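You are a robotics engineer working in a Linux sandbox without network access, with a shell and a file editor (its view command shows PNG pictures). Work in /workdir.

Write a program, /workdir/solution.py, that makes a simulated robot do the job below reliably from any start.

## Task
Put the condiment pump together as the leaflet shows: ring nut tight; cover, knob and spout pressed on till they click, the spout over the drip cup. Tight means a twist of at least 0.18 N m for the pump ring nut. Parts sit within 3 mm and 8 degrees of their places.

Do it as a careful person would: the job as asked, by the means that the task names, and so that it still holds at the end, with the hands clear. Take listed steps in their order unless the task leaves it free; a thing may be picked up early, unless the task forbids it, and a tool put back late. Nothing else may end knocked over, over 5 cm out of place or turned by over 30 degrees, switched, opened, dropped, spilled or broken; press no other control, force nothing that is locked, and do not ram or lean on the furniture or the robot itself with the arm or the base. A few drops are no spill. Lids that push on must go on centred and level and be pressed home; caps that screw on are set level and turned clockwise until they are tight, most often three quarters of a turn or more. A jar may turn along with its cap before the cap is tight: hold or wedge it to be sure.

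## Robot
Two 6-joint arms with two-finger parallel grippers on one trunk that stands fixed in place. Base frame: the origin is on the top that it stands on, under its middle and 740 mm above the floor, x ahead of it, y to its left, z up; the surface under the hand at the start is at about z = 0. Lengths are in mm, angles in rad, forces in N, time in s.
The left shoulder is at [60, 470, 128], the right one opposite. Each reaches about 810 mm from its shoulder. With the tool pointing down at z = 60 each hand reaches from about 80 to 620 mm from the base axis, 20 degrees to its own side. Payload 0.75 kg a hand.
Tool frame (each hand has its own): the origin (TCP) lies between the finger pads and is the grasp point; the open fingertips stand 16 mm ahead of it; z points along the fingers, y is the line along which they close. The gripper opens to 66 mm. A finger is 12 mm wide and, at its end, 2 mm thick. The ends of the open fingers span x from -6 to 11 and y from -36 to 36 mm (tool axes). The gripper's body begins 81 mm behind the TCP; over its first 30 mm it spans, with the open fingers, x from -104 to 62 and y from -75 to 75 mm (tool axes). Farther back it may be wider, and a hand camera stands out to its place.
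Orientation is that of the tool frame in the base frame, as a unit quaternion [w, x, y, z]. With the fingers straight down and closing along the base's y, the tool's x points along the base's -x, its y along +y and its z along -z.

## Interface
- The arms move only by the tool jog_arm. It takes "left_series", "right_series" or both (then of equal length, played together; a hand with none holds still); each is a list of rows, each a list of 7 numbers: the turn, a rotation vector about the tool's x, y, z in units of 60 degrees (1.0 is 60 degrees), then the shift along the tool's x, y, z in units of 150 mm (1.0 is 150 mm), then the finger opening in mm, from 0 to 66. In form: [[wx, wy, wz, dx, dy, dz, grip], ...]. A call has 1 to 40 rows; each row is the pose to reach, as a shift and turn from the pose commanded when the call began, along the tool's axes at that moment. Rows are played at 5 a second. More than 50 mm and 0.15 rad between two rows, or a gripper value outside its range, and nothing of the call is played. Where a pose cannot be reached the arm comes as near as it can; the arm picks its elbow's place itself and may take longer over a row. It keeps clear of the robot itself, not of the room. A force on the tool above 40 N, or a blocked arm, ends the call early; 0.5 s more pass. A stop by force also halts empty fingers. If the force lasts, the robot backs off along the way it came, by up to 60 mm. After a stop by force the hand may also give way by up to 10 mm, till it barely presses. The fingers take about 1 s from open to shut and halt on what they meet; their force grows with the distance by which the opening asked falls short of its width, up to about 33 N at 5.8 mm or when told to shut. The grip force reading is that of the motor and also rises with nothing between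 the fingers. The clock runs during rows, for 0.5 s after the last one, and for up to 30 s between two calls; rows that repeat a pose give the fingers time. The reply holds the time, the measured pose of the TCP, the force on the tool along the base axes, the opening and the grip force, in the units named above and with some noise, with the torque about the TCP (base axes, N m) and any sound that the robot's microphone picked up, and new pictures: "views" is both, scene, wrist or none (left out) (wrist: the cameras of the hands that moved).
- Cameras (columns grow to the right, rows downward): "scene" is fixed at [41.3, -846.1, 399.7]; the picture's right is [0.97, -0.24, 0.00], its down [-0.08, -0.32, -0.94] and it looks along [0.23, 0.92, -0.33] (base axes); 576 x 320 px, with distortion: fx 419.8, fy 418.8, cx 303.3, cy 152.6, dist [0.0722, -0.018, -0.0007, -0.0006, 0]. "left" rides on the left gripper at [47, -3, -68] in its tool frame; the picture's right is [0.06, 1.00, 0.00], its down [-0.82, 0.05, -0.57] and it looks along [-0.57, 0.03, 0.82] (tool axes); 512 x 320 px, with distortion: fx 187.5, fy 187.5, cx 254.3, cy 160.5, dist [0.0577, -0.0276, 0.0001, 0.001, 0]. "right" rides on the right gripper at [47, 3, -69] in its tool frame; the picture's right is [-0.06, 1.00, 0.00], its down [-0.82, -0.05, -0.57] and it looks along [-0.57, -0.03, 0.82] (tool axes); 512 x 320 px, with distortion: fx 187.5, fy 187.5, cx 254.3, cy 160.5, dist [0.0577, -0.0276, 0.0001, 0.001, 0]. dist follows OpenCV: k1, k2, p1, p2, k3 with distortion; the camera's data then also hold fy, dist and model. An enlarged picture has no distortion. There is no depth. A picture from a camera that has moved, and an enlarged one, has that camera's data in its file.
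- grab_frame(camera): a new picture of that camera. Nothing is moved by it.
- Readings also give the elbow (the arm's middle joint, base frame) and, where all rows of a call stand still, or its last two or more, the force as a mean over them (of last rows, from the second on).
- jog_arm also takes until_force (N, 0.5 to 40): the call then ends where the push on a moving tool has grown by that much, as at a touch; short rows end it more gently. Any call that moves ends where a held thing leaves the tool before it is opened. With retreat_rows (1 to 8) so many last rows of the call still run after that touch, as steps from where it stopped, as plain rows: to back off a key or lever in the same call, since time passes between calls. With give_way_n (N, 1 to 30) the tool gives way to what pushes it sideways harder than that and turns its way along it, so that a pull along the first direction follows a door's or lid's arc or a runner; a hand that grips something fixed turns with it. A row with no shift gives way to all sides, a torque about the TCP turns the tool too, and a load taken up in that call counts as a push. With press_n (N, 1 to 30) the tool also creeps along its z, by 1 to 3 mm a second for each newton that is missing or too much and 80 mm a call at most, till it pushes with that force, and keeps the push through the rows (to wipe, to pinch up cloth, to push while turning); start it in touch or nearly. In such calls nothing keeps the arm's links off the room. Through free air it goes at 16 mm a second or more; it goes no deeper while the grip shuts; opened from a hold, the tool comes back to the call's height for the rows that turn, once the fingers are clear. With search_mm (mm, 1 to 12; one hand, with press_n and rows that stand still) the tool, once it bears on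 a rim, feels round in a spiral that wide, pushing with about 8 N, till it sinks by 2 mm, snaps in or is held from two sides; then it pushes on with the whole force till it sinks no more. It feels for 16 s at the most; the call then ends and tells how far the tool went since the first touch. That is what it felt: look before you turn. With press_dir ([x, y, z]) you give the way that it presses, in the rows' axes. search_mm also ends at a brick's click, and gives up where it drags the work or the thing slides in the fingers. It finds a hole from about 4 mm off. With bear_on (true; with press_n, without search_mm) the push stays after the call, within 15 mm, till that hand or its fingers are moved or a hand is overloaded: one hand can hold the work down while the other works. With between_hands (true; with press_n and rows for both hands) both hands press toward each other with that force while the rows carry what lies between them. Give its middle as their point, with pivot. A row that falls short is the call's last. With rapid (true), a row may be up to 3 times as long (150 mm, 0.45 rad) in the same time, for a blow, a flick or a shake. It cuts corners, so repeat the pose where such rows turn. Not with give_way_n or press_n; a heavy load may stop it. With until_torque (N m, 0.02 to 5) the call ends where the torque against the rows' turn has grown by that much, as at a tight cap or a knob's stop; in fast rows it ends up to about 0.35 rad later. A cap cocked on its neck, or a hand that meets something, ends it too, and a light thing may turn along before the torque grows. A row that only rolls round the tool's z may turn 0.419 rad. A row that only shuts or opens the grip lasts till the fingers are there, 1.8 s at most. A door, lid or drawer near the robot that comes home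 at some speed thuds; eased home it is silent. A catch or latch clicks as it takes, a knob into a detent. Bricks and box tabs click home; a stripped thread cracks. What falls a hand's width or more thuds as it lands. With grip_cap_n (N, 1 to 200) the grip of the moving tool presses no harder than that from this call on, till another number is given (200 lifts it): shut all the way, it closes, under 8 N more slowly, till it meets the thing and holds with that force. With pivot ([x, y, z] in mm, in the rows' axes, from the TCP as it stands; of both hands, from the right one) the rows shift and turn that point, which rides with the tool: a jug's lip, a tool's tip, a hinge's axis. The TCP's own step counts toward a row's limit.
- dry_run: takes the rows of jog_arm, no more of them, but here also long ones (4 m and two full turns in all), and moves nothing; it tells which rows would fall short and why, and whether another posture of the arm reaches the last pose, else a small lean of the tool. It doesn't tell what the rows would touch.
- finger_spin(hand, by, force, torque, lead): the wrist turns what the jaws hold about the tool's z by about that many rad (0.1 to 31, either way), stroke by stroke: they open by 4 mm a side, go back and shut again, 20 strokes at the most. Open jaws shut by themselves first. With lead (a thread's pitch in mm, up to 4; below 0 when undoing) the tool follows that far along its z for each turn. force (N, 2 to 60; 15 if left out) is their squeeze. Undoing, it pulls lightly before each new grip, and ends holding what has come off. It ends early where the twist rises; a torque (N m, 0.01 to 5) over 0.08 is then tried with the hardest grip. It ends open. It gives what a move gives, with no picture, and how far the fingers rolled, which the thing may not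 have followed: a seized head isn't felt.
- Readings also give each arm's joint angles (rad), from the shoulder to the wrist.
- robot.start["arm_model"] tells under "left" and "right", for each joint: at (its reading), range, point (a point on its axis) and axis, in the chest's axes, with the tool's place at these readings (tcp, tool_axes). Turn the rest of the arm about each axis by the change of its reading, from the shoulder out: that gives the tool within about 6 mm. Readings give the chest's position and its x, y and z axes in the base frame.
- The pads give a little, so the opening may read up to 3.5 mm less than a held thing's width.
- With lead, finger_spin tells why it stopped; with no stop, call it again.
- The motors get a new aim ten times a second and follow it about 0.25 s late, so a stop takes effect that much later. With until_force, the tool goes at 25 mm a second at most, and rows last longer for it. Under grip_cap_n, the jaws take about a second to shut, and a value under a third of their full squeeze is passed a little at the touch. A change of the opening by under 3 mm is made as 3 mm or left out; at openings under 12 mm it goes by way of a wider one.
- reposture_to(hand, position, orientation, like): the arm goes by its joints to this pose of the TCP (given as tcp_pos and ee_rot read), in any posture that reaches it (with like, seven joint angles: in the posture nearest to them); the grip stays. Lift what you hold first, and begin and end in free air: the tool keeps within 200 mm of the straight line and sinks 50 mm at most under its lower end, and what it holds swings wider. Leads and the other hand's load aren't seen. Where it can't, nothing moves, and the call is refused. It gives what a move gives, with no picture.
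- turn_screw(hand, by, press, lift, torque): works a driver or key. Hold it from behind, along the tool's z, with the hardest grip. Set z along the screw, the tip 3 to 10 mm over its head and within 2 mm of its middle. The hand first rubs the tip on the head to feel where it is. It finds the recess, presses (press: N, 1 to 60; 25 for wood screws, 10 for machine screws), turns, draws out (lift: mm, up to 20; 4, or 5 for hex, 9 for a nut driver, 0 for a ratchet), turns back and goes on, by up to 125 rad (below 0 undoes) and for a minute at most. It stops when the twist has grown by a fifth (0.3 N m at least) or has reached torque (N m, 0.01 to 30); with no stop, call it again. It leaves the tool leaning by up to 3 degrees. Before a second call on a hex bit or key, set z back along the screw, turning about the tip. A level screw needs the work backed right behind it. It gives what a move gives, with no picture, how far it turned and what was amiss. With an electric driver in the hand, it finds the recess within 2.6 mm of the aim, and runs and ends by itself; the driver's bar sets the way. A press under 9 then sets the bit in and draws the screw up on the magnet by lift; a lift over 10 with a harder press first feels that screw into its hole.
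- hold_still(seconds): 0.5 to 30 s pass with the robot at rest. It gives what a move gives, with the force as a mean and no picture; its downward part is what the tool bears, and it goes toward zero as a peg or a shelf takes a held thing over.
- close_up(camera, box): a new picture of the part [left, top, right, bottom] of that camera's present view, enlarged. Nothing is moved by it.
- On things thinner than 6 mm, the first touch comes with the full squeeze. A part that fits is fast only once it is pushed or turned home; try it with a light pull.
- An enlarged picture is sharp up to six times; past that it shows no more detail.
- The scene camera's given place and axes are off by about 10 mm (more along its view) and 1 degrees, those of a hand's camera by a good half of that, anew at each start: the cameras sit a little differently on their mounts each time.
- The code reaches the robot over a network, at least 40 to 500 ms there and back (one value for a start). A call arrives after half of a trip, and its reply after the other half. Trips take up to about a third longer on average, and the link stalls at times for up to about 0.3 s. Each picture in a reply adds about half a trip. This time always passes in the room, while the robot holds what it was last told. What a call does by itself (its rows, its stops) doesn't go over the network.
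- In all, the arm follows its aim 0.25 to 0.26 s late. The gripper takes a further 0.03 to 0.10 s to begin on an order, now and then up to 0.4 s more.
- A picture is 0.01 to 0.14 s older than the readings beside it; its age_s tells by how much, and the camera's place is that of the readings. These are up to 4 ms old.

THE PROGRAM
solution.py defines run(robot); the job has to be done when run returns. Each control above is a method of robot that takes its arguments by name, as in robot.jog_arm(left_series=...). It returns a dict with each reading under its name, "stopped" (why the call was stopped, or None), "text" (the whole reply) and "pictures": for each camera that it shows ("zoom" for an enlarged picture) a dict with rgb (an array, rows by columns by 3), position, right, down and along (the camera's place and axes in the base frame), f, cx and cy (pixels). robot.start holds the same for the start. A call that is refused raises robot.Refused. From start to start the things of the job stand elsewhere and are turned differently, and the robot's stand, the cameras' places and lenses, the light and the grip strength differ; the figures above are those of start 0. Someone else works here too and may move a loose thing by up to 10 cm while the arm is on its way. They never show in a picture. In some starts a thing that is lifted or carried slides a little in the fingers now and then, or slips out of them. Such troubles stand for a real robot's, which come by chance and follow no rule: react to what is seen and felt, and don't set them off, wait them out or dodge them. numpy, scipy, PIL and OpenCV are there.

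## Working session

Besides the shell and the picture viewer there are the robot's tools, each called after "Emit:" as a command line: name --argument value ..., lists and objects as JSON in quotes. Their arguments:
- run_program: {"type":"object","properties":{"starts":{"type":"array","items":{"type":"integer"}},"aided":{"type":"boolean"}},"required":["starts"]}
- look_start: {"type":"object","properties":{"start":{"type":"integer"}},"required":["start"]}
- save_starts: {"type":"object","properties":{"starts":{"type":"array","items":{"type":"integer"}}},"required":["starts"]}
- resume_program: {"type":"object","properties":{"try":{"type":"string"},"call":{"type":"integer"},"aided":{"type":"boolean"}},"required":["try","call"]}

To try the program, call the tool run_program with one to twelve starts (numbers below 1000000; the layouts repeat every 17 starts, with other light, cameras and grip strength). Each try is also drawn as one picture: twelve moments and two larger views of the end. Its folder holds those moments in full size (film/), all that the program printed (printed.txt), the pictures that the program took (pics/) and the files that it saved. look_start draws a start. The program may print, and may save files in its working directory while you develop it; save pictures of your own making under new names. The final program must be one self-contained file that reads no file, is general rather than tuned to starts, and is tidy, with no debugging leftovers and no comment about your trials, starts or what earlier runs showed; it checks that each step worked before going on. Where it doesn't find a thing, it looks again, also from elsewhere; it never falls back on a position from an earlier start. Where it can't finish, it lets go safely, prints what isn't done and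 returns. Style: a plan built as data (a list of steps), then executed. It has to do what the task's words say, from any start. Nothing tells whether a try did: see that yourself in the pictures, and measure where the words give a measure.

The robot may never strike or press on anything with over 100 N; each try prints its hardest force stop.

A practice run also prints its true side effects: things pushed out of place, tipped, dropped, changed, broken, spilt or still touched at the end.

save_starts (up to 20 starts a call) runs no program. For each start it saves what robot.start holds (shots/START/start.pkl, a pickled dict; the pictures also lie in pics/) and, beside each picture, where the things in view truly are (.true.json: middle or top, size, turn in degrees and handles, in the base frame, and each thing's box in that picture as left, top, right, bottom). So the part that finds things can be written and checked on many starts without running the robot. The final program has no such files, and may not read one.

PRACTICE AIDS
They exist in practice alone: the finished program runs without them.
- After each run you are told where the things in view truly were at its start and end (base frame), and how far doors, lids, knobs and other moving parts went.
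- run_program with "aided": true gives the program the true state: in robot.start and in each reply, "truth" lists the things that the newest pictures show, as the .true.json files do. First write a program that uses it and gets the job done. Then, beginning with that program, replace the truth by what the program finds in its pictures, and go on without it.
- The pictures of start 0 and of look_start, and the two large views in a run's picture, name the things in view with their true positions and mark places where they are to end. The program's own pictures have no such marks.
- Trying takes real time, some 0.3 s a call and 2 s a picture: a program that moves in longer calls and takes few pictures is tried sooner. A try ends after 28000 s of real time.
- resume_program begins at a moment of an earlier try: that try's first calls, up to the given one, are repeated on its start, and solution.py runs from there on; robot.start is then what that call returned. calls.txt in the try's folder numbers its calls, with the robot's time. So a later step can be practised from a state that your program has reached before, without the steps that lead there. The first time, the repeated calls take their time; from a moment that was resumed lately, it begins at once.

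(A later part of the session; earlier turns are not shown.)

Emit:
run_program --starts '[0,10,11,9,4,6,13,14,15]' --aided true

```text
start 0: the program ran to its end; ended at 1727 s after 798 calls; force stops 1, the hardest at 46 N; side effects: none; picture: runs/042_start0/film.png
truly, at the start (base frame, mm): pump jar middle [285.0, 31.0, 56.0], turned -115.0 degrees; pump barrel middle [390.0, 241.0, 62.0], turned -124.0 degrees; pump spring middle [372.0, 428.0, 32.0], turned 150.0 degrees; pump plunger middle [382.0, -220.0, 49.0], turned 90.0 degrees; portion collar middle [315.0, -286.0, 12.0], turned 153.0 degrees; drip cup middle [414.0, -305.0, 19.0], turned 70.0 degrees; pump cover middle [249.0, 284.0, 20.0], turned -107.0 degrees; pump ring nut middle [204.0, -225.0, 17.0], turned 57.0 degrees; pump knob middle [237.0, -356.0, 18.0], turned -2.0 degrees; pump spout middle [344.0, -369.0, 30.0], turned -110.0 degrees; condiment pump leaflet middle [597.0, 10.0, 133.0], turned -90.0 degrees; green drying tray middle [327.0, -295.0, 8.0], turned -90.0 degrees; blue drying tray middle [327.0, 315.0, 15.0], turned -90.0 degrees
truly, at the end (base frame, mm): pump jar middle [285.0, 31.0, 56.0], turned -114.0 degrees; pump barrel middle [318.0, 16.0, 89.0], turned 137.0 degrees; valve ball middle [318.0, 16.0, 41.0], turned 180.0 degrees; pump spring middle [317.0, 16.0, 81.0], turned -171.0 degrees; pump plunger middle [318.0, 17.0, 153.0], turned 128.0 degrees; portion collar middle [317.0, 17.0, 159.0], turned 54.0 degrees; drip cup middle [226.0, 59.0, 27.0], turned -132.0 degrees; pump cover middle [317.0, 16.0, 120.0], turned -116.0 degrees; pump ring nut middle [317.0, 16.0, 139.0], turned -51.0 degrees; pump knob middle [318.0, 17.0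, 202.0], turned -97.0 degrees; pump spout middle [344.0, -369.0, 30.0], turned -110.0 degrees; blue drying tray middle [327.0, 315.0, 15.0], turned -90.0 degrees; condiment pump leaflet middle [597.0, 10.0, 133.0], turned -90.0 degrees; green drying tray middle [327.0, -295.0, 8.0], turned -90.0 degrees
FAILED giving up on the spout
end 798 1213

start 10: the program ran to its end; ended at 2389 s after 938 calls; force stops 0; side effects: none; picture: runs/042_start10/film.png
truly, at the start (base frame, mm): pump jar middle [367.0, 7.0, 56.0], turned -78.0 degrees; pump barrel middle [417.0, 416.0, 62.0], turned 34.0 degrees; valve ball middle [175.0, 177.0, 19.0], turned -142.0 degrees; pump spring middle [462.0, 363.0, 32.0], turned -99.0 degrees; pump plunger middle [382.0, -220.0, 49.0], turned 90.0 degrees; portion collar middle [290.0, -391.0, 12.0], turned -46.0 degrees; drip cup middle [322.0, -305.0, 19.0], turned 90.0 degrees; pump cover middle [272.0, 265.0, 20.0], turned -55.0 degrees; pump ring nut middle [74.0, -182.0, 13.0], turned 127.0 degrees; pump knob middle [180.0, -341.0, 18.0], turned -117.0 degrees; pump spout middle [384.0, -455.0, 9.0], turned 54.0 degrees; green drying tray middle [327.0, -295.0, 8.0], turned -90.0 degrees; condiment pump leaflet middle [597.0, 10.0, 133.0], turned -90.0 degrees; blue drying tray middle [327.0, 315.0, 15.0], turned -90.0 degrees
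truly, at the end (base frame, mm): pump jar middle [366.0, 7.0, 56.0], turned -78.0 degrees; pump barrel middle [400.0, 15.0, 89.0], turned -44.0 degrees; pump spring middle [400.0, 14.0, 81.0], turned 178.0 degrees; pump plunger middle [400.0, 15.0, 153.0], turned 74.0 degrees; portion collar middle [400.0, 15.0, 159.0], turned -155.0 degrees; drip cup middle [303.0, -7.0, 27.0], turned -2.0 degrees; pump cover middle [400.0, 15.0, 120.0], turned -78.0 degrees; pump ring nut middle [400.0, 15.0, 139.0], turned 59.0 degrees; pump knob middle [400.0, 15.0, 202.0], turned 106.0 degrees; pump spout middle [331.0, 0.0, 145.0], turned -77.0 degrees; blue drying tray middle [327.0, 315.0, 15.0], turned -90.0 degrees; green drying tray middle [327.0, -295.0, 8.0], turned -90.0 degrees
DONE
end 938 1521

start 11: the program ran to its end; ended at 1763 s after 838 calls; force stops 0; side effects: none; picture: runs/042_start11/film.png
truly, at the start (base frame, mm): pump jar middle [331.0, 58.0, 56.0], turned -99.0 degrees; pump barrel middle [358.0, 394.0, 62.0], turned -67.0 degrees; pump spring middle [441.0, 400.0, 32.0], turned 179.0 degrees; pump plunger middle [382.0, -220.0, 49.0], turned 90.0 degrees; portion collar middle [434.0, -336.0, 12.0], turned -176.0 degrees; drip cup middle [443.0, -271.0, 19.0], turned -82.0 degrees; pump cover middle [251.0, 264.0, 20.0], turned -113.0 degrees; pump ring nut middle [235.0, -185.0, 17.0], turned -148.0 degrees; pump knob middle [214.0, -292.0, 18.0], turned 54.0 degrees; pump spout middle [344.0, -369.0, 30.0], turned -110.0 degrees; condiment pump leaflet middle [597.0, 10.0, 133.0], turned -90.0 degrees; green drying tray middle [327.0, -295.0, 8.0], turned -90.0 degrees; blue drying tray middle [327.0, 315.0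, 15.0], turned -90.0 degrees
truly, at the end (base frame, mm): pump jar middle [332.0, 60.0, 56.0], turned -98.0 degrees; pump barrel middle [366.0, 54.0, 89.0], turned -134.0 degrees; valve ball middle [366.0, 54.0, 41.0], turned 93.0 degrees; pump spring middle [366.0, 53.0, 81.0], turned 112.0 degrees; pump plunger middle [367.0, 54.0, 153.0], turned 37.0 degrees; portion collar middle [366.0, 54.0, 159.0], turned 143.0 degrees; drip cup middle [268.0, 68.0, 27.0], turned 135.0 degrees; pump cover middle [366.0, 55.0, 120.0], turned -99.0 degrees; pump ring nut middle [366.0, 55.0, 139.0], turned 163.0 degrees; pump knob middle [367.0, 54.0, 202.0], turned -74.0 degrees; pump spout middle [296.0, 65.0, 145.0], turned -98.0 degrees; blue drying tray middle [327.0, 315.0, 15.0], turned -90.0 degrees; green drying tray middle [327.0, -295.0, 8.0], turned -90.0 degrees
DONE
end 838 1268

start 9: the program ran to its end; ended at 1768 s after 869 calls; force stops 0; side effects: none; picture: runs/042_start9/film.png
truly, at the start (base frame, mm): pump jar middle [307.0, -53.0, 56.0], turned -112.0 degrees; pump barrel middle [321.0, 337.0, 62.0], turned -25.0 degrees; valve ball middle [144.0, 177.0, 7.0], turned 59.0 degrees; pump spring middle [371.0, 188.0, 32.0], turned 22.0 degrees; pump plunger middle [382.0, -270.0, 49.0], turned 90.0 degrees; portion collar middle [434.0, -398.0, 12.0], turned -107.0 degrees; drip cup middle [462.0, -348.0, 19.0], turned -4.0 degrees; pump cover middle [249.0, 229.0, 20.0], turned 2.0 degrees; pump ring nut middle [212.0, -248.0, 17.0], turned -139.0 degrees; pump knob middle [180.0, -335.0, 18.0], turned 86.0 degrees; pump spout middle [442.0, -473.0, 12.0], turned 156.0 degrees; blue drying tray middle [327.0,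 265.0, 15.0], turned -90.0 degrees; green drying tray middle [327.0, -345.0, 8.0], turned -90.0 degrees
truly, at the end (base frame, mm): pump jar middle [307.0, -54.0, 56.0], turned -113.0 degrees; pump barrel middle [339.0, -67.0, 89.0], turned -40.0 degrees; pump plunger middle [338.0, -67.0, 153.0], turned 162.0 degrees; portion collar middle [338.0, -67.0, 159.0], turned -129.0 degrees; drip cup middle [247.0, -30.0, 27.0], turned 96.0 degrees; pump cover middle [339.0, -68.0, 120.0], turned -112.0 degrees; pump ring nut middle [339.0, -68.0, 139.0], turned -170.0 degrees; pump knob middle [338.0, -67.0, 202.0], turned -25.0 degrees; pump spout middle [274.0, -40.0, 145.0], turned -115.0 degrees; green drying tray middle [327.0, -345.0, 8.0], turned -90.0 degrees; blue drying tray middle [327.0, 265.0, 15.0], turned -90.0 degrees
DONE
end 869 1307

start 4: the program ran to its end; ended at 1812 s after 898 calls; force stops 0; side effects: none; picture: runs/042_start4/film.png
truly, at the start (base frame, mm): pump jar middle [337.0, -45.0, 56.0], turned -79.0 degrees; pump barrel middle [451.0, 316.0, 62.0], turned 5.0 degrees; valve ball middle [204.0, 390.0, 11.0], turned -145.0 degrees; pump spring middle [287.0, 435.0, 32.0], turned 30.0 degrees; pump plunger middle [382.0, -220.0, 49.0], turned 90.0 degrees; portion collar middle [294.0, -261.0, 12.0], turned -153.0 degrees; drip cup middle [447.0, -402.0, 19.0], turned -31.0 degrees; pump cover middle [219.0, 290.0, 20.0], turned -90.0 degrees; pump ring nut middle [240.0, -196.0, 17.0], turned -48.0 degrees; pump knob middle [207.0, -327.0, 18.0], turned -2.0 degrees; pump spout middle [344.0, -369.0, 30.0], turned -110.0 degrees; condiment pump leaflet middle [597.0, 10.0, 133.0], turned -90.0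 degrees; green drying tray middle [327.0, -295.0, 8.0], turned -90.0 degrees; blue drying tray middle [327.0, 315.0, 15.0], turned -90.0 degrees
truly, at the end (base frame, mm): pump jar middle [337.0, -45.0, 56.0], turned -79.0 degrees; pump barrel middle [371.0, -40.0, 89.0], turned -13.0 degrees; valve ball middle [371.0, -40.0, 41.0], turned 165.0 degrees; pump spring middle [372.0, -40.0, 81.0], turned 131.0 degrees; pump plunger middle [371.0, -39.0, 153.0], turned 115.0 degrees; portion collar middle [371.0, -39.0, 159.0], turned 97.0 degrees; drip cup middle [274.0, -57.0, 27.0], turned -35.0 degrees; pump cover middle [371.0, -39.0, 120.0], turned -79.0 degrees; pump ring nut middle [371.0, -39.0, 139.0], turned -110.0 degrees; pump knob middle [371.0, -39.0, 202.0], turned -123.0 degrees; pump spout middle [302.0, -52.0, 145.0], turned -80.0 degrees; blue drying tray middle [327.0, 315.0, 15.0], turned -90.0 degrees; green drying tray middle [327.0, -295.0, 8.0], turned -90.0 degrees
DONE
end 898 1315

start 6: the program ran to its end; ended at 1953 s after 921 calls; force stops 0; side effects: none; picture: runs/042_start6/film.png
truly, at the start (base frame, mm): pump jar middle [339.0, 11.0, 56.0], turned -58.0 degrees; pump barrel middle [352.0, 331.0, 62.0], turned 121.0 degrees; valve ball middle [267.0, 443.0, 11.0], turned 54.0 degrees; pump spring middle [353.0, 278.0, 32.0], turned -39.0 degrees; pump plunger middle [382.0, -220.0, 49.0], turned 90.0 degrees; portion collar middle [312.0, -220.0, 12.0], turned 90.0 degrees; drip cup middle [309.0, -278.0, 19.0], turned 44.0 degrees; pump cover middle [223.0, 270.0, 20.0], turned 118.0 degrees; pump ring nut middle [237.0, -220.0, 17.0], turned -90.0 degrees; pump knob middle [74.0, -274.0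, 14.0], turned 50.0 degrees; pump spout middle [344.0, -369.0, 30.0], turned -110.0 degrees; green drying tray middle [327.0, -295.0, 8.0], turned -90.0 degrees; condiment pump leaflet middle [597.0, 10.0, 133.0], turned -90.0 degrees; blue drying tray middle [327.0, 315.0, 15.0], turned -90.0 degrees
truly, at the end (base frame, mm): pump jar middle [339.0, 11.0, 56.0], turned -58.0 degrees; pump barrel middle [368.0, 29.0, 89.0], turned 48.0 degrees; valve ball middle [368.0, 29.0, 41.0], turned 118.0 degrees; pump plunger middle [369.0, 29.0, 153.0], turned 90.0 degrees; portion collar middle [369.0, 29.0, 159.0], turned -43.0 degrees; drip cup middle [285.0, -23.0, 27.0], turned -30.0 degrees; pump cover middle [369.0, 29.0, 120.0], turned -60.0 degrees; pump ring nut middle [369.0, 29.0, 139.0], turned 103.0 degrees; pump knob middle [369.0, 29.0, 202.0], turned -39.0 degrees; pump spout middle [308.0, -6.0, 145.0], turned -59.0 degrees; blue drying tray middle [327.0, 315.0, 15.0], turned -90.0 degrees; green drying tray middle [327.0, -295.0, 8.0], turned -90.0 degrees
DONE
end 921 1380

start 13: the program ran to its end; ended at 1616 s after 832 calls; force stops 0; side effects: none; picture: runs/042_start13/film.png
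truly, at the start (base frame, mm): pump jar middle [292.0, 28.0, 56.0], turned -77.0 degrees; pump barrel middle [424.0, 415.0, 62.0], turned 112.0 degrees; valve ball middle [246.0, 444.0, 11.0], turned 69.0 degrees; pump spring middle [405.0, 320.0, 32.0], turned -96.0 degrees; pump plunger middle [382.0, -220.0, 49.0], turned 90.0 degrees; portion collar middle [278.0, -379.0, 12.0], turned 19.0 degrees; drip cup middle [374.0, -314.0, 19.0], turned 177.0 degrees; pump cover middle [232.0, 269.0, 20.0], turned 178.0 degrees; pump ring nut middle [236.0, -205.0, 17.0], turned 3.0 degrees; pump knob middle [224.0, -278.0, 18.0], turned -2.0 degrees; pump spout middle [344.0, -369.0, 30.0], turned -110.0 degrees; green drying tray middle [327.0, -295.0, 8.0], turned -90.0 degrees; condiment pump leaflet middle [597.0, 10.0, 133.0], turned -90.0 degrees; blue drying tray middle [327.0, 315.0, 15.0], turned -90.0 degrees
truly, at the end (base frame, mm): pump jar middle [292.0, 28.0, 56.0], turned -77.0 degrees; pump barrel middle [326.0, 36.0, 89.0], turned 67.0 degrees; valve ball middle [326.0, 36.0, 41.0], turned 53.0 degrees; pump spring middle [326.0, 36.0, 81.0], turned -52.0 degrees; pump plunger middle [327.0, 37.0, 153.0], turned 103.0 degrees; portion collar middle [327.0, 36.0, 159.0], turned -69.0 degrees; drip cup middle [229.0, 13.0, 27.0], turned 101.0 degrees; pump cover middle [326.0, 36.0, 120.0], turned -78.0 degrees; pump ring nut middle [326.0, 36.0, 139.0], turned -96.0 degrees; pump knob middle [327.0, 37.0, 202.0], turned -80.0 degrees; pump spout middle [258.0, 19.0, 145.0], turned -72.0 degrees; blue drying tray middle [327.0, 315.0, 15.0], turned -90.0 degrees; green drying tray middle [327.0, -295.0, 8.0], turned -90.0 degrees
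DONE
end 832 1172

start 14: the program ran to its end; ended at 1850 s after 896 calls; force stops 0; side effects: none; picture: runs/042_start14/film.png
truly, at the start (base frame, mm): pump jar middle [317.0, -2.0, 56.0], turned -111.0 degrees; pump barrel middle [392.0, 266.0, 62.0], turned 96.0 degrees; valve ball middle [135.0, 360.0, 7.0], turned 4.0 degrees; pump spring middle [446.0, 432.0, 32.0], turned 149.0 degrees; pump plunger middle [382.0, -220.0, 49.0], turned 90.0 degrees; portion collar middle [467.0, -234.0, 12.0], turned -4.0 degrees; drip cup middle [452.0, -376.0, 19.0], turned -95.0 degrees; pump cover middle [272.0, 265.0, 20.0], turned -55.0 degrees; pump ring nut middle [237.0, -220.0, 17.0], turned -90.0 degrees; pump knob middle [179.0, -324.0, 18.0], turned 131.0 degrees; pump spout middle [344.0, -369.0, 30.0], turned -110.0 degrees; green drying tray middle [327.0, -295.0, 8.0], turned -90.0 degrees; condiment pump leaflet middle [597.0, 10.0, 133.0], turned -90.0 degrees; blue drying tray middle [327.0, 315.0, 15.0], turned -90.0 degrees
truly, at the end (base frame, mm): pump jar middle [317.0, -2.0, 56.0], turned -111.0 degrees; pump barrel middle [350.0, -15.0, 89.0], turned 92.0 degrees; valve ball middle [350.0, -15.0, 41.0], turned 169.0 degrees; pump spring middle [349.0, -15.0, 81.0], turned -86.0 degrees; pump plunger middle [350.0, -15.0, 153.0], turned 142.0 degrees; portion collar middle [350.0, -15.0, 159.0], turned 138.0 degrees; drip cup middle [256.0, 21.0, 27.0], turned 4.0 degrees; pump cover middle [349.0, -15.0, 120.0], turned -113.0 degrees; pump ring nut middle [349.0, -15.0, 139.0], turned 26.0 degrees; pump knob middle [350.0, -15.0, 202.0], turned 36.0 degrees; pump spout middle [284.0, 13.0, 145.0], turned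 -113.0 degrees; blue drying tray middle [327.0, 315.0, 15.0], turned -90.0 degrees; green drying tray middle [327.0, -295.0, 8.0], turned -90.0 degrees
DONE
end 896 1300

start 15: the program ran to its end; ended at 1753 s after 903 calls; force stops 1, the hardest at 43 N; side effects: none; picture: runs/042_start15/film.png
truly, at the start (base frame, mm): pump jar middle [286.0, -7.0, 56.0], turned -96.0 degrees; pump barrel middle [474.0, 398.0, 62.0], turned -41.0 degrees; pump spring middle [402.0, 317.0, 32.0], turned -151.0 degrees; pump plunger middle [382.0, -220.0, 49.0], turned 90.0 degrees; portion collar middle [304.0, -250.0, 12.0], turned 7.0 degrees; drip cup middle [382.0, -305.0, 19.0], turned -1.0 degrees; pump cover middle [272.0, 265.0, 20.0], turned -55.0 degrees; pump ring nut middle [237.0, -220.0, 17.0], turned -90.0 degrees; pump knob middle [199.0, -296.0, 18.0], turned -99.0 degrees; pump spout middle [344.0, -369.0, 30.0], turned -110.0 degrees; green drying tray middle [327.0, -295.0, 8.0], turned -90.0 degrees; condiment pump leaflet middle [597.0, 10.0, 133.0], turned -90.0 degrees; blue drying tray middle [327.0, 315.0, 15.0], turned -90.0 degrees
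truly, at the end (base frame, mm): pump jar middle [286.0, -7.0, 56.0], turned -96.0 degrees; pump barrel middle [320.0, -11.0, 89.0], turned -85.0 degrees; valve ball middle [320.0, -11.0, 41.0], turned -38.0 degrees; pump spring middle [321.0, -10.0, 81.0], turned -76.0 degrees; portion collar middle [320.0, -10.0, 159.0], turned -106.0 degrees; drip cup middle [221.0, -1.0, 27.0], turned 125.0 degrees; pump cover middle [320.0, -11.0, 120.0], turned -98.0 degrees; pump ring nut middle [320.0, -11.0, 139.0], turned -178.0 degrees; pump knob middle [320.0, -10.0, 202.0], turned 152.0 degrees; pump spout middle [251.0, -2.0, 145.0], turned -95.0 degrees; blue drying tray middle [327.0, 315.0, 15.0], turned -90.0 degrees; green drying tray middle [327.0, -295.0, 8.0], turned -90.0 degrees
DONE
end 903 1286
```

```bash
cd /workdir; cp -r src src_bak3; cat sum.sh; ./sum.sh 042
```

```text
#!/bin/bash
# sum.sh RUN: troubles and sounds per start
for d in $(ls -d /workdir/runs/$1_start* | sort -V); do echo "== ${d##*_}: $(grep -E "SOUND|STEP" $d/log.txt | sed -E "s/\[[0-9]+\] STEP (...).*/\1/; s/ SOUND \['heard: /:/; s/'\]//; s/\[([0-9]+)\]/\1/" | tr '\n' ' ')"
grep -E "SAY|WHERE|RECOVER FAILED|Traceback|Error" $d/log.txt | grep -vE "SAY (end|DONE)" | sed -E 's/  */ /g; s/was stopped: stopped in row [0-9]+ \(\w+ hand\)//; s/\(the readings.*//; s/command < //g; s/ < carry_out//; s/^\[[0-9]+\] WHERE/    @/' | cut -c1-110 | head -${2:-14}; done
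== start0: cov 204:snap bar bal 302:thud spr plu nut tig col kno 687:snap 688:pop 735:snap cup spo 
[713] SAY knob: the right arm : the force on the tool passed its limit at 46 N 
    @ push < press < press_cover < press_on
[795] SAY spout: no free way for the right arm
    @ route < travel < visit < revisit < fetch < bring < press_on
[795] SAY spout: no free way for the right arm
    @ route < travel < visit < revisit < fetch < bring < press_on
[795] SAY spout: no free way for the right arm
    @ route < travel < visit < revisit < fetch < bring < press_on
[795] SAY spout: no free way for the right arm
    @ route < travel < visit < revisit < fetch < bring < press_on
[795] SAY spout: no free way for the right arm
    @ route < travel < visit < revisit < fetch < bring < press_on
[795] SAY spout: no free way for the right arm
    @ route < travel < visit < revisit < fetch < bring < press_on
== start4: cov 218:snap bar bal 325:thud spr plu nut tig col kno 746:snap, pop 772:snap cup spo 888:snap 
== start6: cov 204:snap bar bal spr plu nut tig col kno 776:snap 777:pop 799:snap cup spo 911:snap 
== start9: cov 215:snap bar bal spr plu nut tig col kno 710:snap cup spo 857:snap 
== start10: cov 213:snap bar bal 321:thud spr plu nut tig col kno 774:snap cup spo 927:snap 
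== start11: cov 191:snap bar bal 288:thud spr plu nut tig col kno 690:snap cup spo 827:snap 
== start13: cov 185:snap bar bal 294:thud spr plu nut tig col kno 694:snap cup spo 822:snap 
== start14: cov 197:snap bar bal 304:thud spr plu nut tig col kno 774:snap cup spo 885:snap 
== start15: cov 228:snap bar bal 347:thud spr plu nut tig col kno 763:snap cup spo 892:snap 
[210] SAY cover: the left arm : the force on the tool passed its limit at 43 N 
    @ push < press < press_cover < press_on
```

```bash
cd /workdir; cat rng.sh; ./rng.sh 042_start0 672 716 150 all; echo; ./rng.sh 042_start4 738 750 150 all; echo; ./rng.sh 042_start6 768 780 150 all
```

```text
#!/bin/bash
# rng.sh RUN FROM TO [cols] [all]: log lines of calls FROM..TO
awk -v a=$2 -v b=$3 '{n=substr($1,2)+0} n>=a && n<=b' /workdir/runs/$1/log.txt | ( [ -z "$5" ] && grep -v "  match" || cat ) | sed 's/  */ /g; s/\[ /[/g; s/ \]/]/g' | cut -c1-${4:-150}
[673] travel r [317. 15. 237.] q [0.92 -0.87 0.71 0.41 1.5 2.2] err [2. 10. -15. -7. 5. 13.]
[674] match 542 l jar q 0.97 n 12 tw [0.23 -0.01 -0.01 0. 0. -0.] chi 0.42 t 0.05
[675] match 543 l plunger q 0.71 n 65 tw [-0.14 0.02 0.15 0.03 -0.03 0.] chi 0.55 t 0.05
[675] match 544 l knob q 0.78 n 101 tw [-0.6 2.02 -0.83 -0.4 -2.3 -0.] chi 1.62 t 0.09
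[676] match r plunger hidden
[676] match 545 r knob q 0.98 n 83 tw [1.42 -1.61 0.53 0.3 0.45 -0.] chi 1.85 t 0.15
[676] REL knob,plunger knob [0.86 0.47 23.1 0.2 -1.56 -0.42] [211.0, 239.0] 1 age 0
[677] line r to [315.4 14.2 231.3] err [1.9 0.1 -6.12] rot [0.1 -0.64 0.01] F [8.3 12. 5.1] gap 38.20 Tz 0.04
[678] match 546 l plunger q 0.76 n 60 tw [-0.21 0.1 0.26 0.01 -0.03 0.] chi 1.09 t 0.03
[678] match 547 l knob q 0.73 n 120 tw [0.52 -0.53 -0.28 -0.06 -0.14 0.] chi 1.10 t 0.07
[679] match r plunger hidden
[679] match 548 r knob q 0.99 n 83 tw [-0.2 0.22 0.26 0.01 0.01 -0.] chi 1.00 t 0.05
[679] REL knob,plunger knob [-0.41 -0.16 10.44 0.44 0.35 0.07] [198.0, 227.0] 2 age 0
[680] line r to [315.5 14. 228.4] err [1.07 -0.43 0.11] rot [-0.03 0.1 0.07] F [7. 8.1 3.8] gap 38.20 Tz 0.05
[681] line r to [315.5 14. 228.4] err [0.06 -0.14 0.11] rot [0.01 0.1 -0.09] F [1.1 2.8 -0.8] gap 38.20 Tz 0.02
[682] line r to [315.5 14. 218.4] err [0.25 0.17 -1.22] rot [-0.01 -0.17 -0.21] F [8.5 11.4 3.9] gap 38.20 Tz 0.04
[683] match 549 l plunger q 0.74 n 46 tw [-0.14 0.1 0.15 -0.02 0. -0.] chi 0.63 t 0.02
[683] match 550 l knob q 0.71 n 126 tw [0.35 0.12 -0.82 0.2 0.07 -0.] chi 2.08 t 0.06
[684] match r plunger hidden
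[684] match 551 r knob q 0.99 n 83 tw [-0.07 0.07 0.3 0.01 0.01 -0.] chi 0.98 t 0.01
[684] REL knob,plunger knob [1. 1.06 1.03 0.28 0.35 0.1] [190.0, 218.0] 2 age 0
[685] push r [-0. -0. -8.] tcp [314.55 11.91 214.88] F [3.99 8.99 12.66] T [0.35 0.13 0.01] lag [-14. 18. 41. -18. 1. -7.]
[686] push r [-0. -0. -12.] tcp [314.14 11.36 214.83] F [0.4 7.39 14.61] T [0.57 0.04 -0.07] lag [-23. 29. 48. -25. 5. -6.]
[687] SOUND ['heard: snap']
[687] push r [-0. -0. -16.] tcp [313.55 10.81 214.16] F [-0.86 8.72 18.36] T [0.53 0.18 -0.02] lag [-30. 38. 56. -38. 8. -6.]
[688] SOUND ['heard: pop']
[688] push r [0. 0. 0.] tcp [313.15 10.62 214.05] F [3.68 6.05 1.44] T [-0.32 0.08 0.05] lag [-3. -6. 25. 10. -11. -7.]
[689] grip r 49.80 -> 50.10 0.20
[690] line r to [315.1 5.2 228.] err [-1.04 -0.22 -1.28] rot [0.04 0. -0.2] F [1.4 3.4 -0.7] gap 50.10 Tz -0.03
[691] line r to [317.1 -6.9 254.1] err [-0.42 -0.17 0.14] rot [0.2 0.04 -0.25] F [6.5 9.8 4.1] gap 50.10 Tz 0.01
[692] grip r 60.00 -> 60.10 0.10
[694] travel r [332. -7. 175.] q [0.85 -0.83 0.86 0.49 1.46 1.82] err [0. -8. 8. 4. -4. -3.]
[695] match 552 r cover q 0.78 n 54 tw [-0.57 1.58 -0.55 0.09 0.02 0.01] chi 2.13 t 0.08
[696] line r to [326. 1.7 152.3] err [0.22 -1.2 0.65] rot [-0.03 -0.21 0.04] F [0.5 -0.4 -0.2] gap 60.10 Tz 0.09
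[697] match 553 r cover q 0.91 n 33 tw [-0.17 0.4 0.04 0.02 0.01 -0.01] chi 1.11 t 0.04
[698] line r to [319.6 10.5 133.3] err [0.64 -0.07 -1.89] rot [0.3 -0.35 0.02] F [-2.6 -3.4 -2.1] gap 60.10 Tz -0.13
[699] match r cover hidden
[700] line r to [319.6 10.5 133.3] err [0.67 0.64 -0.42] rot [-0.13 -0.01 -0.18] F [1.9 2.5 0.1] gap 60.10 Tz -0.07
[701] match r cover hidden
[702] line r to [319.6 10.5 133.3] err [1.69 -0.09 -0.64] rot [-0.07 -0.05 -0.01] F [5.9 8.3 1.3] gap 60.10 Tz 0.05
[703] match r cover hidden
[704] line r to [319.6 10.5 133.3] err [0.51 -1.02 -1.39] rot [0.24 -0.08 0.24] F [-0.8 -0.6 -2.1] gap 60.10 Tz -0.12
[705] match r cover hidden
[706] line r to [319.6 10.5 133.3] err [0.59 -0.36 -0.87] rot [0.14 -0.03 0.21] F [3.7 4.9 0.4] gap 60.10 Tz 0.10
[707] match r cover hidden
[708] line r to [319.4 10. 127.] err [1.21 0.14 3.74] rot [-0.48 0.69 0.17] F [5. 3.6 3.3] gap 60.20 Tz 0.11
[709] push r [-0. -0. -8.] tcp [320.09 8.9 131.6] F [0.3 5.97 11.97] T [0.13 0.44 -0.22] lag [-16. 27. 36. -29. -2. -35.]
[710] push r [-0. -0. -12.] tcp [319.79 8.05 132.15] F [-1. 6.92 16.98] T [0.19 0.55 -0.33] lag [-25. 39. 42. -42. 1. -44.]
[711] push r [-0. -0. -16.] tcp [319.29 7.7 132.59] F [-1.68 8.49 23.21] T [0.11 0.92 -0.4] lag [-35. 50. 50. -56. 3. -53.]
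[712] push r [-0. -0. -20.] tcp [319. 7.25 132.73] F [-2.46 11.28 29.98] T [0.09 1.15 -0.47] lag [-44. 61. 57. -71. 6. -68.]
[713] STOPPED jog_arm stopped in row 4 (right hand): the force on the tool passed its limit at 46 N (the readings are from after the stop); the comman
[713] STOPTEXT ["right joints allow a turn about the tool's z of: [1.047, -4.887]", 'stops so far: 1, the hardest at 46 N', 'stopped in row 4 (right h
[713] SAY knob: the right arm was stopped: stopped in row 4 (right hand): the force on the tool passed its limit at 46 N (the readings are from after 
[713] WHERE command < command < push < press < press_cover < press_on < carry_out
[714] push r [0. 0. 0.] tcp [318.82 7.85 134.43] F [-0.12 -0.18 -3.97] T [0.09 0.04 -0.01] lag [-1. -1. 6. 1. -5. -3.]
[715] grip r 60.00 -> 60.10 0.00
[716] line r to [321.6 2.7 148.8] err [1. 1.31 6.87] rot [-0.59 0.22 -0.44] F [7.3 8.9 1.8] gap 60.10 Tz 0.08

[738] line r to [373.7 -45. 217.8] err [-1.23 -0.62 2.19] rot [0.23 -0.03 0.05] F [-5.3 -5.3 -5.1] gap 37.80 Tz -0.07
[739] match 590 l plunger q 0.57 n 50 tw [0.25 0.12 0.28 -0.05 0.11 -0.01] chi 1.70 t 0.04
[739] match 591 l knob q 0.73 n 123 tw [-0.26 -0.14 -0.34 -0.38 -0.01 0.] chi 1.30 t 0.03
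[740] match r plunger hidden
[740] match 592 r knob q 1.00 n 81 tw [0.01 0.08 0.12 0.01 0.01 -0.] chi 0.49 t 0.05
[740] REL knob,plunger knob [0.8 -0.3 4.57 -0.19 -0.18 0.07] [192.0, 220.0] 2 age 0
[741] line r to [373.6 -45. 218.] err [-1.24 -0.13 -0.48] rot [0.14 -0.03 0.05] F [-4.4 -3.8 -4.7] gap 37.80 Tz -0.08
[742] match 593 l plunger q 0.66 n 40 tw [0.26 -0.07 -0.04 -0.03 0.09 -0.01] chi 1.19 t 0.06
[742] match 594 l knob q 0.73 n 127 tw [-0.11 0.15 0.1 -0.08 -0.03 0.] chi 0.63 t 0.03
[743] match r plunger hidden
[743] match 595 r knob q 1.00 n 81 tw [0.03 -0.01 0.02 0.01 0.01 -0.] chi 0.18 t 0.06
[743] REL knob,plunger knob [0.8 -0.37 2.47 0.21 -0.2 -0.] [190.0, 219.0] 2 age 0
[744] push r [-0. -0. -8.] tcp [372.44 -46.27 216.34] F [3.18 6.62 9.35] T [0.07 0.24 0.07] lag [-10. 21. 25. -14. 14. -1.]
[745] push r [-0. -0. -12.] tcp [372.26 -46.46 216.27] F [4.49 8.58 15.43] T [0.29 0.26 0.02] lag [-14. 29. 37. -29. 15. 1.]
[746] SOUND ['heard: snap, pop']
[746] push r [-0. -0. -16.] tcp [371.89 -47.72 215.28] F [3.38 8.92 19.02] T [0.46 0.18 -0.02] lag [-21. 38. 45. -31. 16. -6.]
[747] push r [0. 0. 0.] tcp [371.39 -47.42 215.72] F [4.65 5.45 1.17] T [-0.1 -0.03 -0.02] lag [-1. -4. 18. 0. -6. -1.]
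[748] grip r 49.80 -> 49.80 0.00
[749] line r to [371.7 -54.3 229.3] err [-0.75 -0.59 0.84] rot [0.05 0.1 0.07] F [0.7 -0.4 -1.1] gap 49.80 Tz -0.06
[750] line r to [371.2 -67.6 257.3] err [-0.7 -1.06 0.34] rot [0.03 0.1 0.11] F [-1.3 -2. -2.9] gap 49.80 Tz -0.08

[768] line r to [368.8 20.5 215.7] err [0.24 0.2 1.21] rot [-0.03 0.2 -0.1] F [1.4 3.1 0.5] gap 38.20 Tz -0.04
[769] match 593 l plunger q 0.68 n 49 tw [-0.07 -0.01 -0.1 0. -0.01 0.] chi 0.38 t 0.06
[769] match 594 l knob q 0.73 n 126 tw [0.17 -0.15 -0. 0.03 -0.05 -0.] chi 0.62 t 0.06
[770] match r plunger hidden
[770] match 595 r knob q 0.99 n 82 tw [-0.01 -0. -0.01 0.01 0. 0.] chi 0.09 t 0.05
[770] REL knob,plunger knob [-1.43 0.6 4.23 -0.02 0.09 0.02] [191.0, 219.0] 2 age 0
[771] line r to [368.8 20.5 215.7] err [-0.41 -0. 0.7] rot [0.01 -0.04 -0.17] F [-3. -3.5 -2.2] gap 38.20 Tz -0.05
[772] match 596 l plunger q 0.70 n 42 tw [0.25 0.43 0.55 -0.03 0.03 -0.01] chi 2.37 t 0.06
[772] match 597 l knob q 0.71 n 127 tw [-0.11 -0.2 -0.04 -0. -0.02 0.] chi 0.57 t 0.05
[773] match r plunger hidden
[773] match 598 r knob q 0.99 n 82 tw [0.03 0.06 0.05 0.01 0.01 0.] chi 0.31 t 0.03
[773] REL knob,plunger knob [-1.18 0.4 3.42 0.15 0.01 0.07] [190.0, 219.0] 2 age 0
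[774] push r [-0. -0. -8.] tcp [366.58 19.42 214.9] F [-2.66 0.46 6.41] T [0.47 0.06 -0.13] lag [-13. 31. 24. -20. 10. -6.]
[775] push r [-0. -0. -12.] tcp [366.28 18.99 214.02] F [3.81 9.73 16.59] T [0.3 0.23 0.03] lag [-18. 44. 31. -30. 20. -1.]
[776] SOUND ['heard: snap']
[776] push r [-0. -0. -16.] tcp [366.16 18.45 212.85] F [-0.7 4.74 19.51] T [0.57 0.12 -0.08] lag [-23. 49. 51. -38. 16. -6.]
[777] SOUND ['heard: pop']
[777] push r [0. 0. 0.] tcp [365.46 19.04 212.94] F [-0.29 0.42 -0.36] T [-0.29 0.17 0.05] lag [-2. 5. 14. 7. -5. -9.]
[778] grip r 49.80 -> 49.90 0.10
[779] line r to [365. 10.5 225.3] err [0.41 0.42 -1.09] rot [0.12 -0.09 -0.08] F [6. 6.8 2.2] gap 49.90 Tz 0.07
[780] line r to [364.5 -6.3 248.7] err [0.76 -0.59 -0.13] rot [-0.1 0.17 -0.24] F [1.5 2.9 -0.3] gap 49.90 Tz -0.05
```

```bash
cd /workdir; cat src/p3_belief.py
```

```text
# ---------------------------------------------------------------- what is known, and how well

class Belief:
    """A Kalman filter over the small errors of all frames, six numbers to a slot."""
    SIZE = 6 * 26

    def __init__(self):
        self.covariance = np.zeros((self.SIZE, self.SIZE))
        self.frames = []
        self.slots = iter([slice(i, i + 6) for i in range(0, self.SIZE, 6)])

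    def reset(self, slot, covariance, kept=0.0):
        """Forget what is known of a slot, but for the share that is kept."""
        self.covariance[slot] *= kept
        self.covariance[:, slot] *= kept
        self.covariance[slot, slot] += (1 - kept ** 2) * covariance

    def update(self, slopes, information, pull):
        shared = self.covariance @ slopes.T
        gain = shared @ inv(np.eye(6) + information @ slopes @ shared)
        covariance = self.covariance - gain @ information @ shared.T
        self.covariance = (covariance + covariance.T) / 2
        for frame in self.frames:
            frame.correct(gain @ pull)


class Frame:
    """An uncertain pose, which rides on its parent frame or stands in the room."""

    def __init__(self, belief, parent=None, local=np.eye(4), covariance=EXACT):
        self.belief, self.slot = belief, next(belief.slots)
        belief.frames.append(self)
        self.put(parent, local, covariance)

    def put(self, parent, local, covariance):
        self.parent, self.local = parent, local
        self.belief.reset(self.slot, covariance)

    def loosen(self, covariance):
        self.belief.covariance[self.slot, self.slot] += covariance

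    def correct(self, error):
        self.local = self.local @ twisted(error[self.slot])

    @property
    def pose(self):
        return self.parent.pose @ self.local if self.parent else self.local

    @property
    def slopes(self):
        """How each error of the belief shifts and turns this frame, in the room's axes."""
        result = self.parent.slopes if self.parent else np.zeros((6, Belief.SIZE))
        result[:, self.slot] += adjoint(self.pose)
        return result

    def slopes_from(self, other):
        return adjoint(inv(self.pose)) @ (self.slopes - (other.slopes if other else 0))

    def doubt(self, other):
        """Covariance of this frame's pose relative to another, in its own axes."""
        slopes = self.slopes_from(other)
        return slopes @ self.belief.covariance @ slopes.T

    def observe(self, other, slope, change, deviation):
        """Learn that slope times this frame's error, relative to another frame, is about change."""
        weight = slope / deviation ** 2
        self.belief.update(self.slopes_from(other), np.outer(weight, slope), weight * change)

    def attach(self, parent, axes=np.eye(4)):
        """Ride on another parent from now on, if need be with other axes on the same body."""
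        change = np.eye(Belief.SIZE)
        change[self.slot] = adjoint(inv(axes)) @ self.slopes_from(parent)
        self.belief.covariance = change @ self.belief.covariance @ change.T
        self.parent, self.local = parent, inv(parent.pose) @ self.pose @ axes


# ---------------------------------------------------------------- the arms

LINKS = ((Z, 0), (Y, 305.85), (Y, 300.02), (X, 0), (Y, 0), (X, 199.8))
LIMITS = np.array([(-2.9, 2.9), (-3.0, -0.22), (0.3, 2.8), (-2.95, 2.95), (0.3, 2.12), (-2.95, 2.95)])
INWARD = 1.32
STIFFNESS = np.array([43, 265, 227, 10.4, 37, 10.4]) * 1000
PLAY = np.array([3, 3, 6, 2.5, 2.5, 2.2]) / 1000
PLAY_BY_LOAD = np.array([0, 1, 0, 0, 0, 0]) / 1000
DROOP = np.array([0, 1.9, 2.4, 0, 0, 0]) / 1000
SCATTER = np.array([1.8, 2, 3, 2.5, 3, 2.5]) / 1000
DOWN = turned(Y, np.pi)
FULL_SQUEEZE = 200
CATCH_SOUNDS = {"snap": 1, "click": 1, "pop": -1}


def link_poses(joints):
    """Poses of the six joints and of the tool, from the shoulder."""
    frame, frames = np.eye(4), []
    for (axis, length), angle in zip(LINKS, joints):
        frames.append(frame @ turned(axis, angle))
        frame = frames[-1] @ pose(X * length)
    return frames + [frame @ turned(Y, np.pi / 2)]


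def joint_twists(joints):
    frames = np.array(link_poses(joints)[:6])
    axes = np.einsum("ijk,ik->ij", frames[:, :3, :3], [axis for axis, _ in LINKS])
    return np.c_[np.cross(frames[:, :3, 3], axes), axes].T


def weight_torques(joints):
    """Torques (N m) of the arm's own weight."""
    _, shoulder, elbow, wrist, _, _, tool = link_poses(joints)
    middles = [(shoulder + elbow)[:3, 3] / 2, (elbow + wrist)[:3, 3] / 2, moved(tool, (-10, 0, -110))]
    wrenches = np.c_[np.tile(-Z, (3, 1)), np.cross(middles, -Z)] * 0.0085
    return (wrenches @ joint_twists(joints) * (np.arange(6) <= np.c_[[1, 2, 5]])).sum(0)


def own_room(joints):
    """Room from a hand to the foot or upper part of its own arm, and from its wrist to the first joint's axis."""
    links = link_poses(joints)
    hand, elbow = moved(links[-1], hand_surface()[::2]), links[2][:3, 3]
    from_foot = np.hypot(np.maximum(np.hypot(hand[:, 0], hand[:, 1]) - 93, 0), np.maximum(hand[:, 2] + 71, 0))
    from_arm = norm(hand - np.clip(hand @ elbow / (elbow @ elbow), 0, 1)[:, None] * elbow, axis=1)
    return min(from_foot.min() - 24, from_arm.min() - 50, moved(inv(links[0]), links[3][:3, 3])[0] - 50)


def solve_joints(tool):
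    """Joint angles for a tool pose that is given from the shoulder, elbow up."""
    upper, fore, hand = (length for _, length in LINKS if length)
    wrist = tool[:3, 3] - hand * tool[:3, 2]
    elbow = np.arccos(np.clip((wrist @ wrist - upper ** 2 - fore ** 2) / (2 * upper * fore), -1, 1))
    shoulder = -np.arctan2(wrist[2], norm(wrist[:2])) - np.arctan2(fore * np.sin(elbow), upper + fore * np.cos(elbow))
    rest = turned(Y, -shoulder - elbow) @ turned(Z, -heading(wrist)) @ tool @ turned(Y, -np.pi / 2)
    return np.array([heading(wrist), shoulder, elbow, np.arctan2(rest[1, 0], -rest[2, 0]),
                     np.arccos(np.clip(rest[0, 0], -1, 1)), np.arctan2(rest[0, 1], rest[0, 2])])


class Linkage(Frame):
    """The end of an arm whose joints are off their readings, partly by a sag under its weight."""

    def __init__(self, belief, shoulder):
        self.slot, self.sag_slot = next(belief.slots), next(belief.slots)
        self.belief, self.parent = belief, shoulder
        self.offsets, self.sag = np.zeros(6), np.zeros(6)
        belief.frames.append(self)
        belief.reset(self.slot, np.diag(np.square([1.6, 0.8, 1.3, 2.2, 1.6, 1.8]) * DEG ** 2))
        belief.reset(self.sag_slot, np.diag(np.square([0.01, 0.06, 0.3, 0.5, 0.5, 0.5]) * DEG ** 2))
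        self.set_joints(np.zeros(6))

    def set_joints(self, joints):
        self.joints, self.load = joints, weight_torques(joints)
        self.correct(np.zeros(Belief.SIZE))

    def correct(self, error):
        self.offsets = self.offsets + error[self.slot]
        self.sag = self.sag + error[self.sag_slot]
        self.true_joints = self.joints + self.offsets + self.sag * self.load
        self.local = link_poses(self.true_joints)[-1]

    @property
    def slopes(self):
        result = self.parent.slopes
        twists = adjoint(self.parent.pose) @ joint_twists(self.true_joints)
        result[:, self.slot] += twists
        result[:, self.sag_slot] += twists * self.load
        return result


class Friction:
    """How far each joint's command leads its reading: by a bias, and by a play while it moves."""

    def __init__(self):
        self.estimates = np.tile([0.0, 1.0], (6, 1))
        self.covariances = np.tile(np.diag([0, 0.25]) ** 2, (6, 1, 1))

    def forget_bias(self):
        self.estimates[:, 0] = 0
        self.covariances[:, 0, 0] += 0.006 ** 2

    @staticmethod
    def slopes(joints, sides):
        return np.c_[np.ones(6), sides * (PLAY + PLAY_BY_LOAD * weight_torques(joints))]

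    def lead(self, joints, sides=0):
        """The leads at a posture; sides tells which way each joint moves, if at all."""
        return (self.slopes(joints, sides) * self.estimates).sum(1)

    def learn(self, joints, sides, lead, travel):
        self.covariances += np.diag([3e-4 + 0.01 * travel, 0.01]) ** 2
        slopes = self.slopes(joints, sides)
        shared = np.einsum("jab,jb->ja", self.covariances, slopes)
        gain = shared / ((slopes * shared).sum(1) + SCATTER ** 2)[:, None] * (sides != 0)[:, None]
        self.estimates += gain * np.clip(lead - self.lead(joints, sides), -0.02, 0.02)[:, None]
        self.covariances -= gain[:, :, None] * shared[:, None]


class Arm:
    """One arm with its hand and camera."""
    SLOP = spread(0.5, 0.5, 0.1, 0.1)

    def __init__(self, robot, belief, side, catches):
        self.robot, self.side, start = robot, side, robot.start
        self.origin = pose(np.add(start["arm_model"][side]["point"][1], start["chest position"]))
        self.shoulder = Frame(belief, None, self.origin, spread(1, 1, 0.05, 0.05))
        self.linkage = Linkage(belief, self.shoulder)
        self.tool = Frame(belief, self.linkage, covariance=self.SLOP)
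        self.mount = inv(self.reading(start)) @ camera_pose(start["pictures"][side])
        self.camera = Frame(belief, self.tool, self.mount, spread(4.5, 4.5, 0.5, 0.5))
        self.cast = colour_cast(start["pictures"][side])
        self.lens = Picture(start["pictures"][side], self.cast)
        self.friction = Friction()
        self.limits = LIMITS.copy()
        self.limits[0] = np.sort(np.array([-INWARD, LIMITS[0, 1]]) * np.sign(self.origin[1, 3]))
        self.other, self.held, self.hold, self.catches = None, None, None, catches
        self.opening, self.squeeze = WIDE_OPEN, FULL_SQUEEZE
        self.read(start)
        self.restart()

    def restart(self):
        """Take it that the robot's command is the measured pose, as at the start and after a stop."""
        self.commanded, self.wrench = self.joints + DROOP * self.linkage.load, np.zeros(6)
        self.friction.forget_bias()

    @property
    def joints(self):
        return self.linkage.joints

    def reading(self, reply):
        result = pose(reply[self.side + "_tcp_pos"])
        result[:3, :3] = Rotation.from_quat(np.roll(reply[self.side + "_ee_rot"], -1)).as_matrix()
        return result

    def feel(self, reading):
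        """Take in the tool's pose as the motors read it; even an arm at rest creeps."""
        joints = solve_joints(inv(self.origin) @ reading)
        kept = 0.985 * np.exp(-norm(joints - self.joints) / 0.5)
        self.linkage.set_joints(joints)
        self.tool.local = twisted(kept * twist_of(self.tool.local))
        self.tool.belief.reset(self.tool.slot, self.SLOP, kept)

    def read(self, reply):
        self.feel(self.reading(reply))
        self.gap, self.reply = reply[self.side + "_finger_gap"], reply

    def picture(self, data):
        self.feel(camera_pose(data) @ inv(self.mount))
        return Picture(data, self.cast)

    def joints_for(self, tool):
        """The readings at which the tool truly has this pose, or None where it is out of reach."""
        joints = solve_joints(inv(self.shoulder.pose) @ tool @ inv(self.tool.local))
        if (joints < LIMITS[:, 0] - 0.1).any() or (joints > LIMITS[:, 1] + 0.1).any() or joints[2] < 0.2:
            return None
        joints = joints - self.linkage.offsets
        joints = joints - self.linkage.sag * weight_torques(joints)
        return joints if self.slack(joints) > 0 and own_room(joints) > -25 else None

    def slack(self, joints):
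        """How far the nearest joint is from an end of its range."""
        return np.minimum(joints - self.limits[:, 0], self.limits[:, 1] - joints).min()

    def tool_at(self, joints):
        true_joints = joints + self.linkage.offsets + self.linkage.sag * weight_torques(joints)
        return self.shoulder.pose @ link_poses(true_joints)[-1] @ self.tool.local

    def lead(self, joints, sides=0):
        """How far the command must lead a posture to overcome friction and put on the wrench."""
        return self.friction.lead(joints, sides) + self.wrench @ joint_twists(joints) / STIFFNESS

    def series(self, commands):
        """Joint commands as the argument of a call that plays them."""
        start, *poses = [link_poses(joints - DROOP * weight_torques(joints))[-1] for joints in [self.commanded, *commands]]
        twists = [twist_of(inv(start) @ later) for later in poses]
        return {self.side + "_series": [[*(twist[3:] / (60 * DEG)).tolist(), *(twist[:3] / 150).tolist(), self.opening]
                                        for twist in twists]}

    def may_reach(self, tool):
        """Whether the robot lets the hand come to a pose, with a little to spare; near its foot it is asked."""
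        if own_room(self.joints_for(tool)) > 15:
            return True
        nearer = pose(3 * unit((self.origin - tool)[:3, 3] * (1, 1, 0))) @ tool
        postures = [self.joints_for(each) for each in (backed(nearer, 45), nearer, raised(nearer, 40))]
        if any(joints is None for joints in postures):
            return False
        above = np.r_[postures[0][0], -1.4, 1.6, postures[0][3:]]
        path = [*steps_along(self.joints, above, 0.3, 6), above, *postures]
        return "short" not in self.robot.dry_run(**self.series(path))["text"]

    def command(self, commands):
        """Play joint commands, one to a row."""
        for first in range(0, len(commands), 22):
            batch = commands[first:first + 22]
            try:
                reply = self.robot.jog_arm(**self.series(batch), grip_cap_n=self.squeeze)
            except self.robot.Refused as refusal:
                raise Trouble(f"the robot refused a move: {refusal}") from refusal
            self.commanded = batch[-1]
            self.read(reply)
            self.other.read(reply)
            for line in reply["text"].splitlines():
                for sound, change in CATCH_SOUNDS.items() if "heard" in line else ():
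                    self.catches += [change] * line.count(sound)
            if reply["stopped"]:
                self.restart()
                raise Trouble(f"the {self.side} arm was stopped: {reply['stopped']}")
            if "out of reach" in reply["text"]:
                self.restart()
                raise FellShort(f"the {self.side} arm fell short")

    def follow(self, path, speed=30, free=True):
        """Lead the joints through the postures of a path, at so many mm a row.

        Each joint's play is taken up before it is to move, and let out at the end so that it rests.
        """
        if path[-1] is None:
            raise Trouble(f"the {self.side} hand can't reach its aim")
        path = [joints for joints in path if joints is not None]
        commands, sides, start = [self.commanded], np.zeros(6), self.joints
        for here, goal in zip([start, *path], path):
            sides = np.where(np.abs(goal - here) > 6e-4, np.sign(goal - here), sides)
            if here is start:
                commands += eased(commands[-1], here + self.lead(here, 0.8 * sides), 20)
            commands += eased(commands[-1], goal + self.lead(goal, sides), speed)
        self.command(commands[1:] + commands[-1:] * 2 + [path[-1] + self.lead(path[-1])])
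        if free:
            self.friction.learn(self.joints, sides, commands[-1] - self.joints, norm(self.joints - start))

    def line(self, tool, speed=10, free=True):
        """Move the tool straight to a pose."""
        start = self.tool.pose
        twist = twist_of(inv(start) @ tool)
        count = int(norm(twist[:3]) / 20 + norm(twist[3:]) / 0.15) + 1
        self.follow([self.joints_for(start @ twisted(twist * (i + 1) / count)) for i in range(count)], speed, free)

    def push(self, force, point, tool=None):
        """Bear on what the hand touches with a force at a point, in the room's axes, from this pose or a given one."""
        self.wrench = np.r_[force, np.cross(point - self.origin[:3, 3], force)]
        base = None if tool is None else self.joints_for(tool)
        base = self.joints if base is None else base
        goal = base + self.lead(base, np.clip(self.wrench @ joint_twists(base) / 500, -0.25, 0.25))
        self.command(eased(self.commanded, goal, 6) + [goal] * 3)

    def relax(self):
        self.push(0 * Z, 0 * Z)

    def grip(self, opening, squeeze=FULL_SQUEEZE):
        self.opening, self.squeeze = float(np.clip(opening, 0, WIDE_OPEN)), squeeze
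        self.command([self.commanded] * 3)


def eased(start, goal, speed):
    """Joint commands from start to goal, gentle at both ends if there are many."""
    ends = link_poses(start)[-1], link_poses(goal)[-1]
    length = max(norm(ends[1][:3, 3] - ends[0][:3, 3]), np.abs(goal - start) @ (330, 330, 330, 220, 220, 220) * 0.8)
    count = int(length / speed) + 1
    shares = np.arange(1, count + 1) / count
    if count > 3:
        shares = np.cumsum(np.r_[0.3, 0.7, np.ones(count - 2), 0.7, 0.3]) / count
    return [start + share * (goal - start) for share in shares]
```

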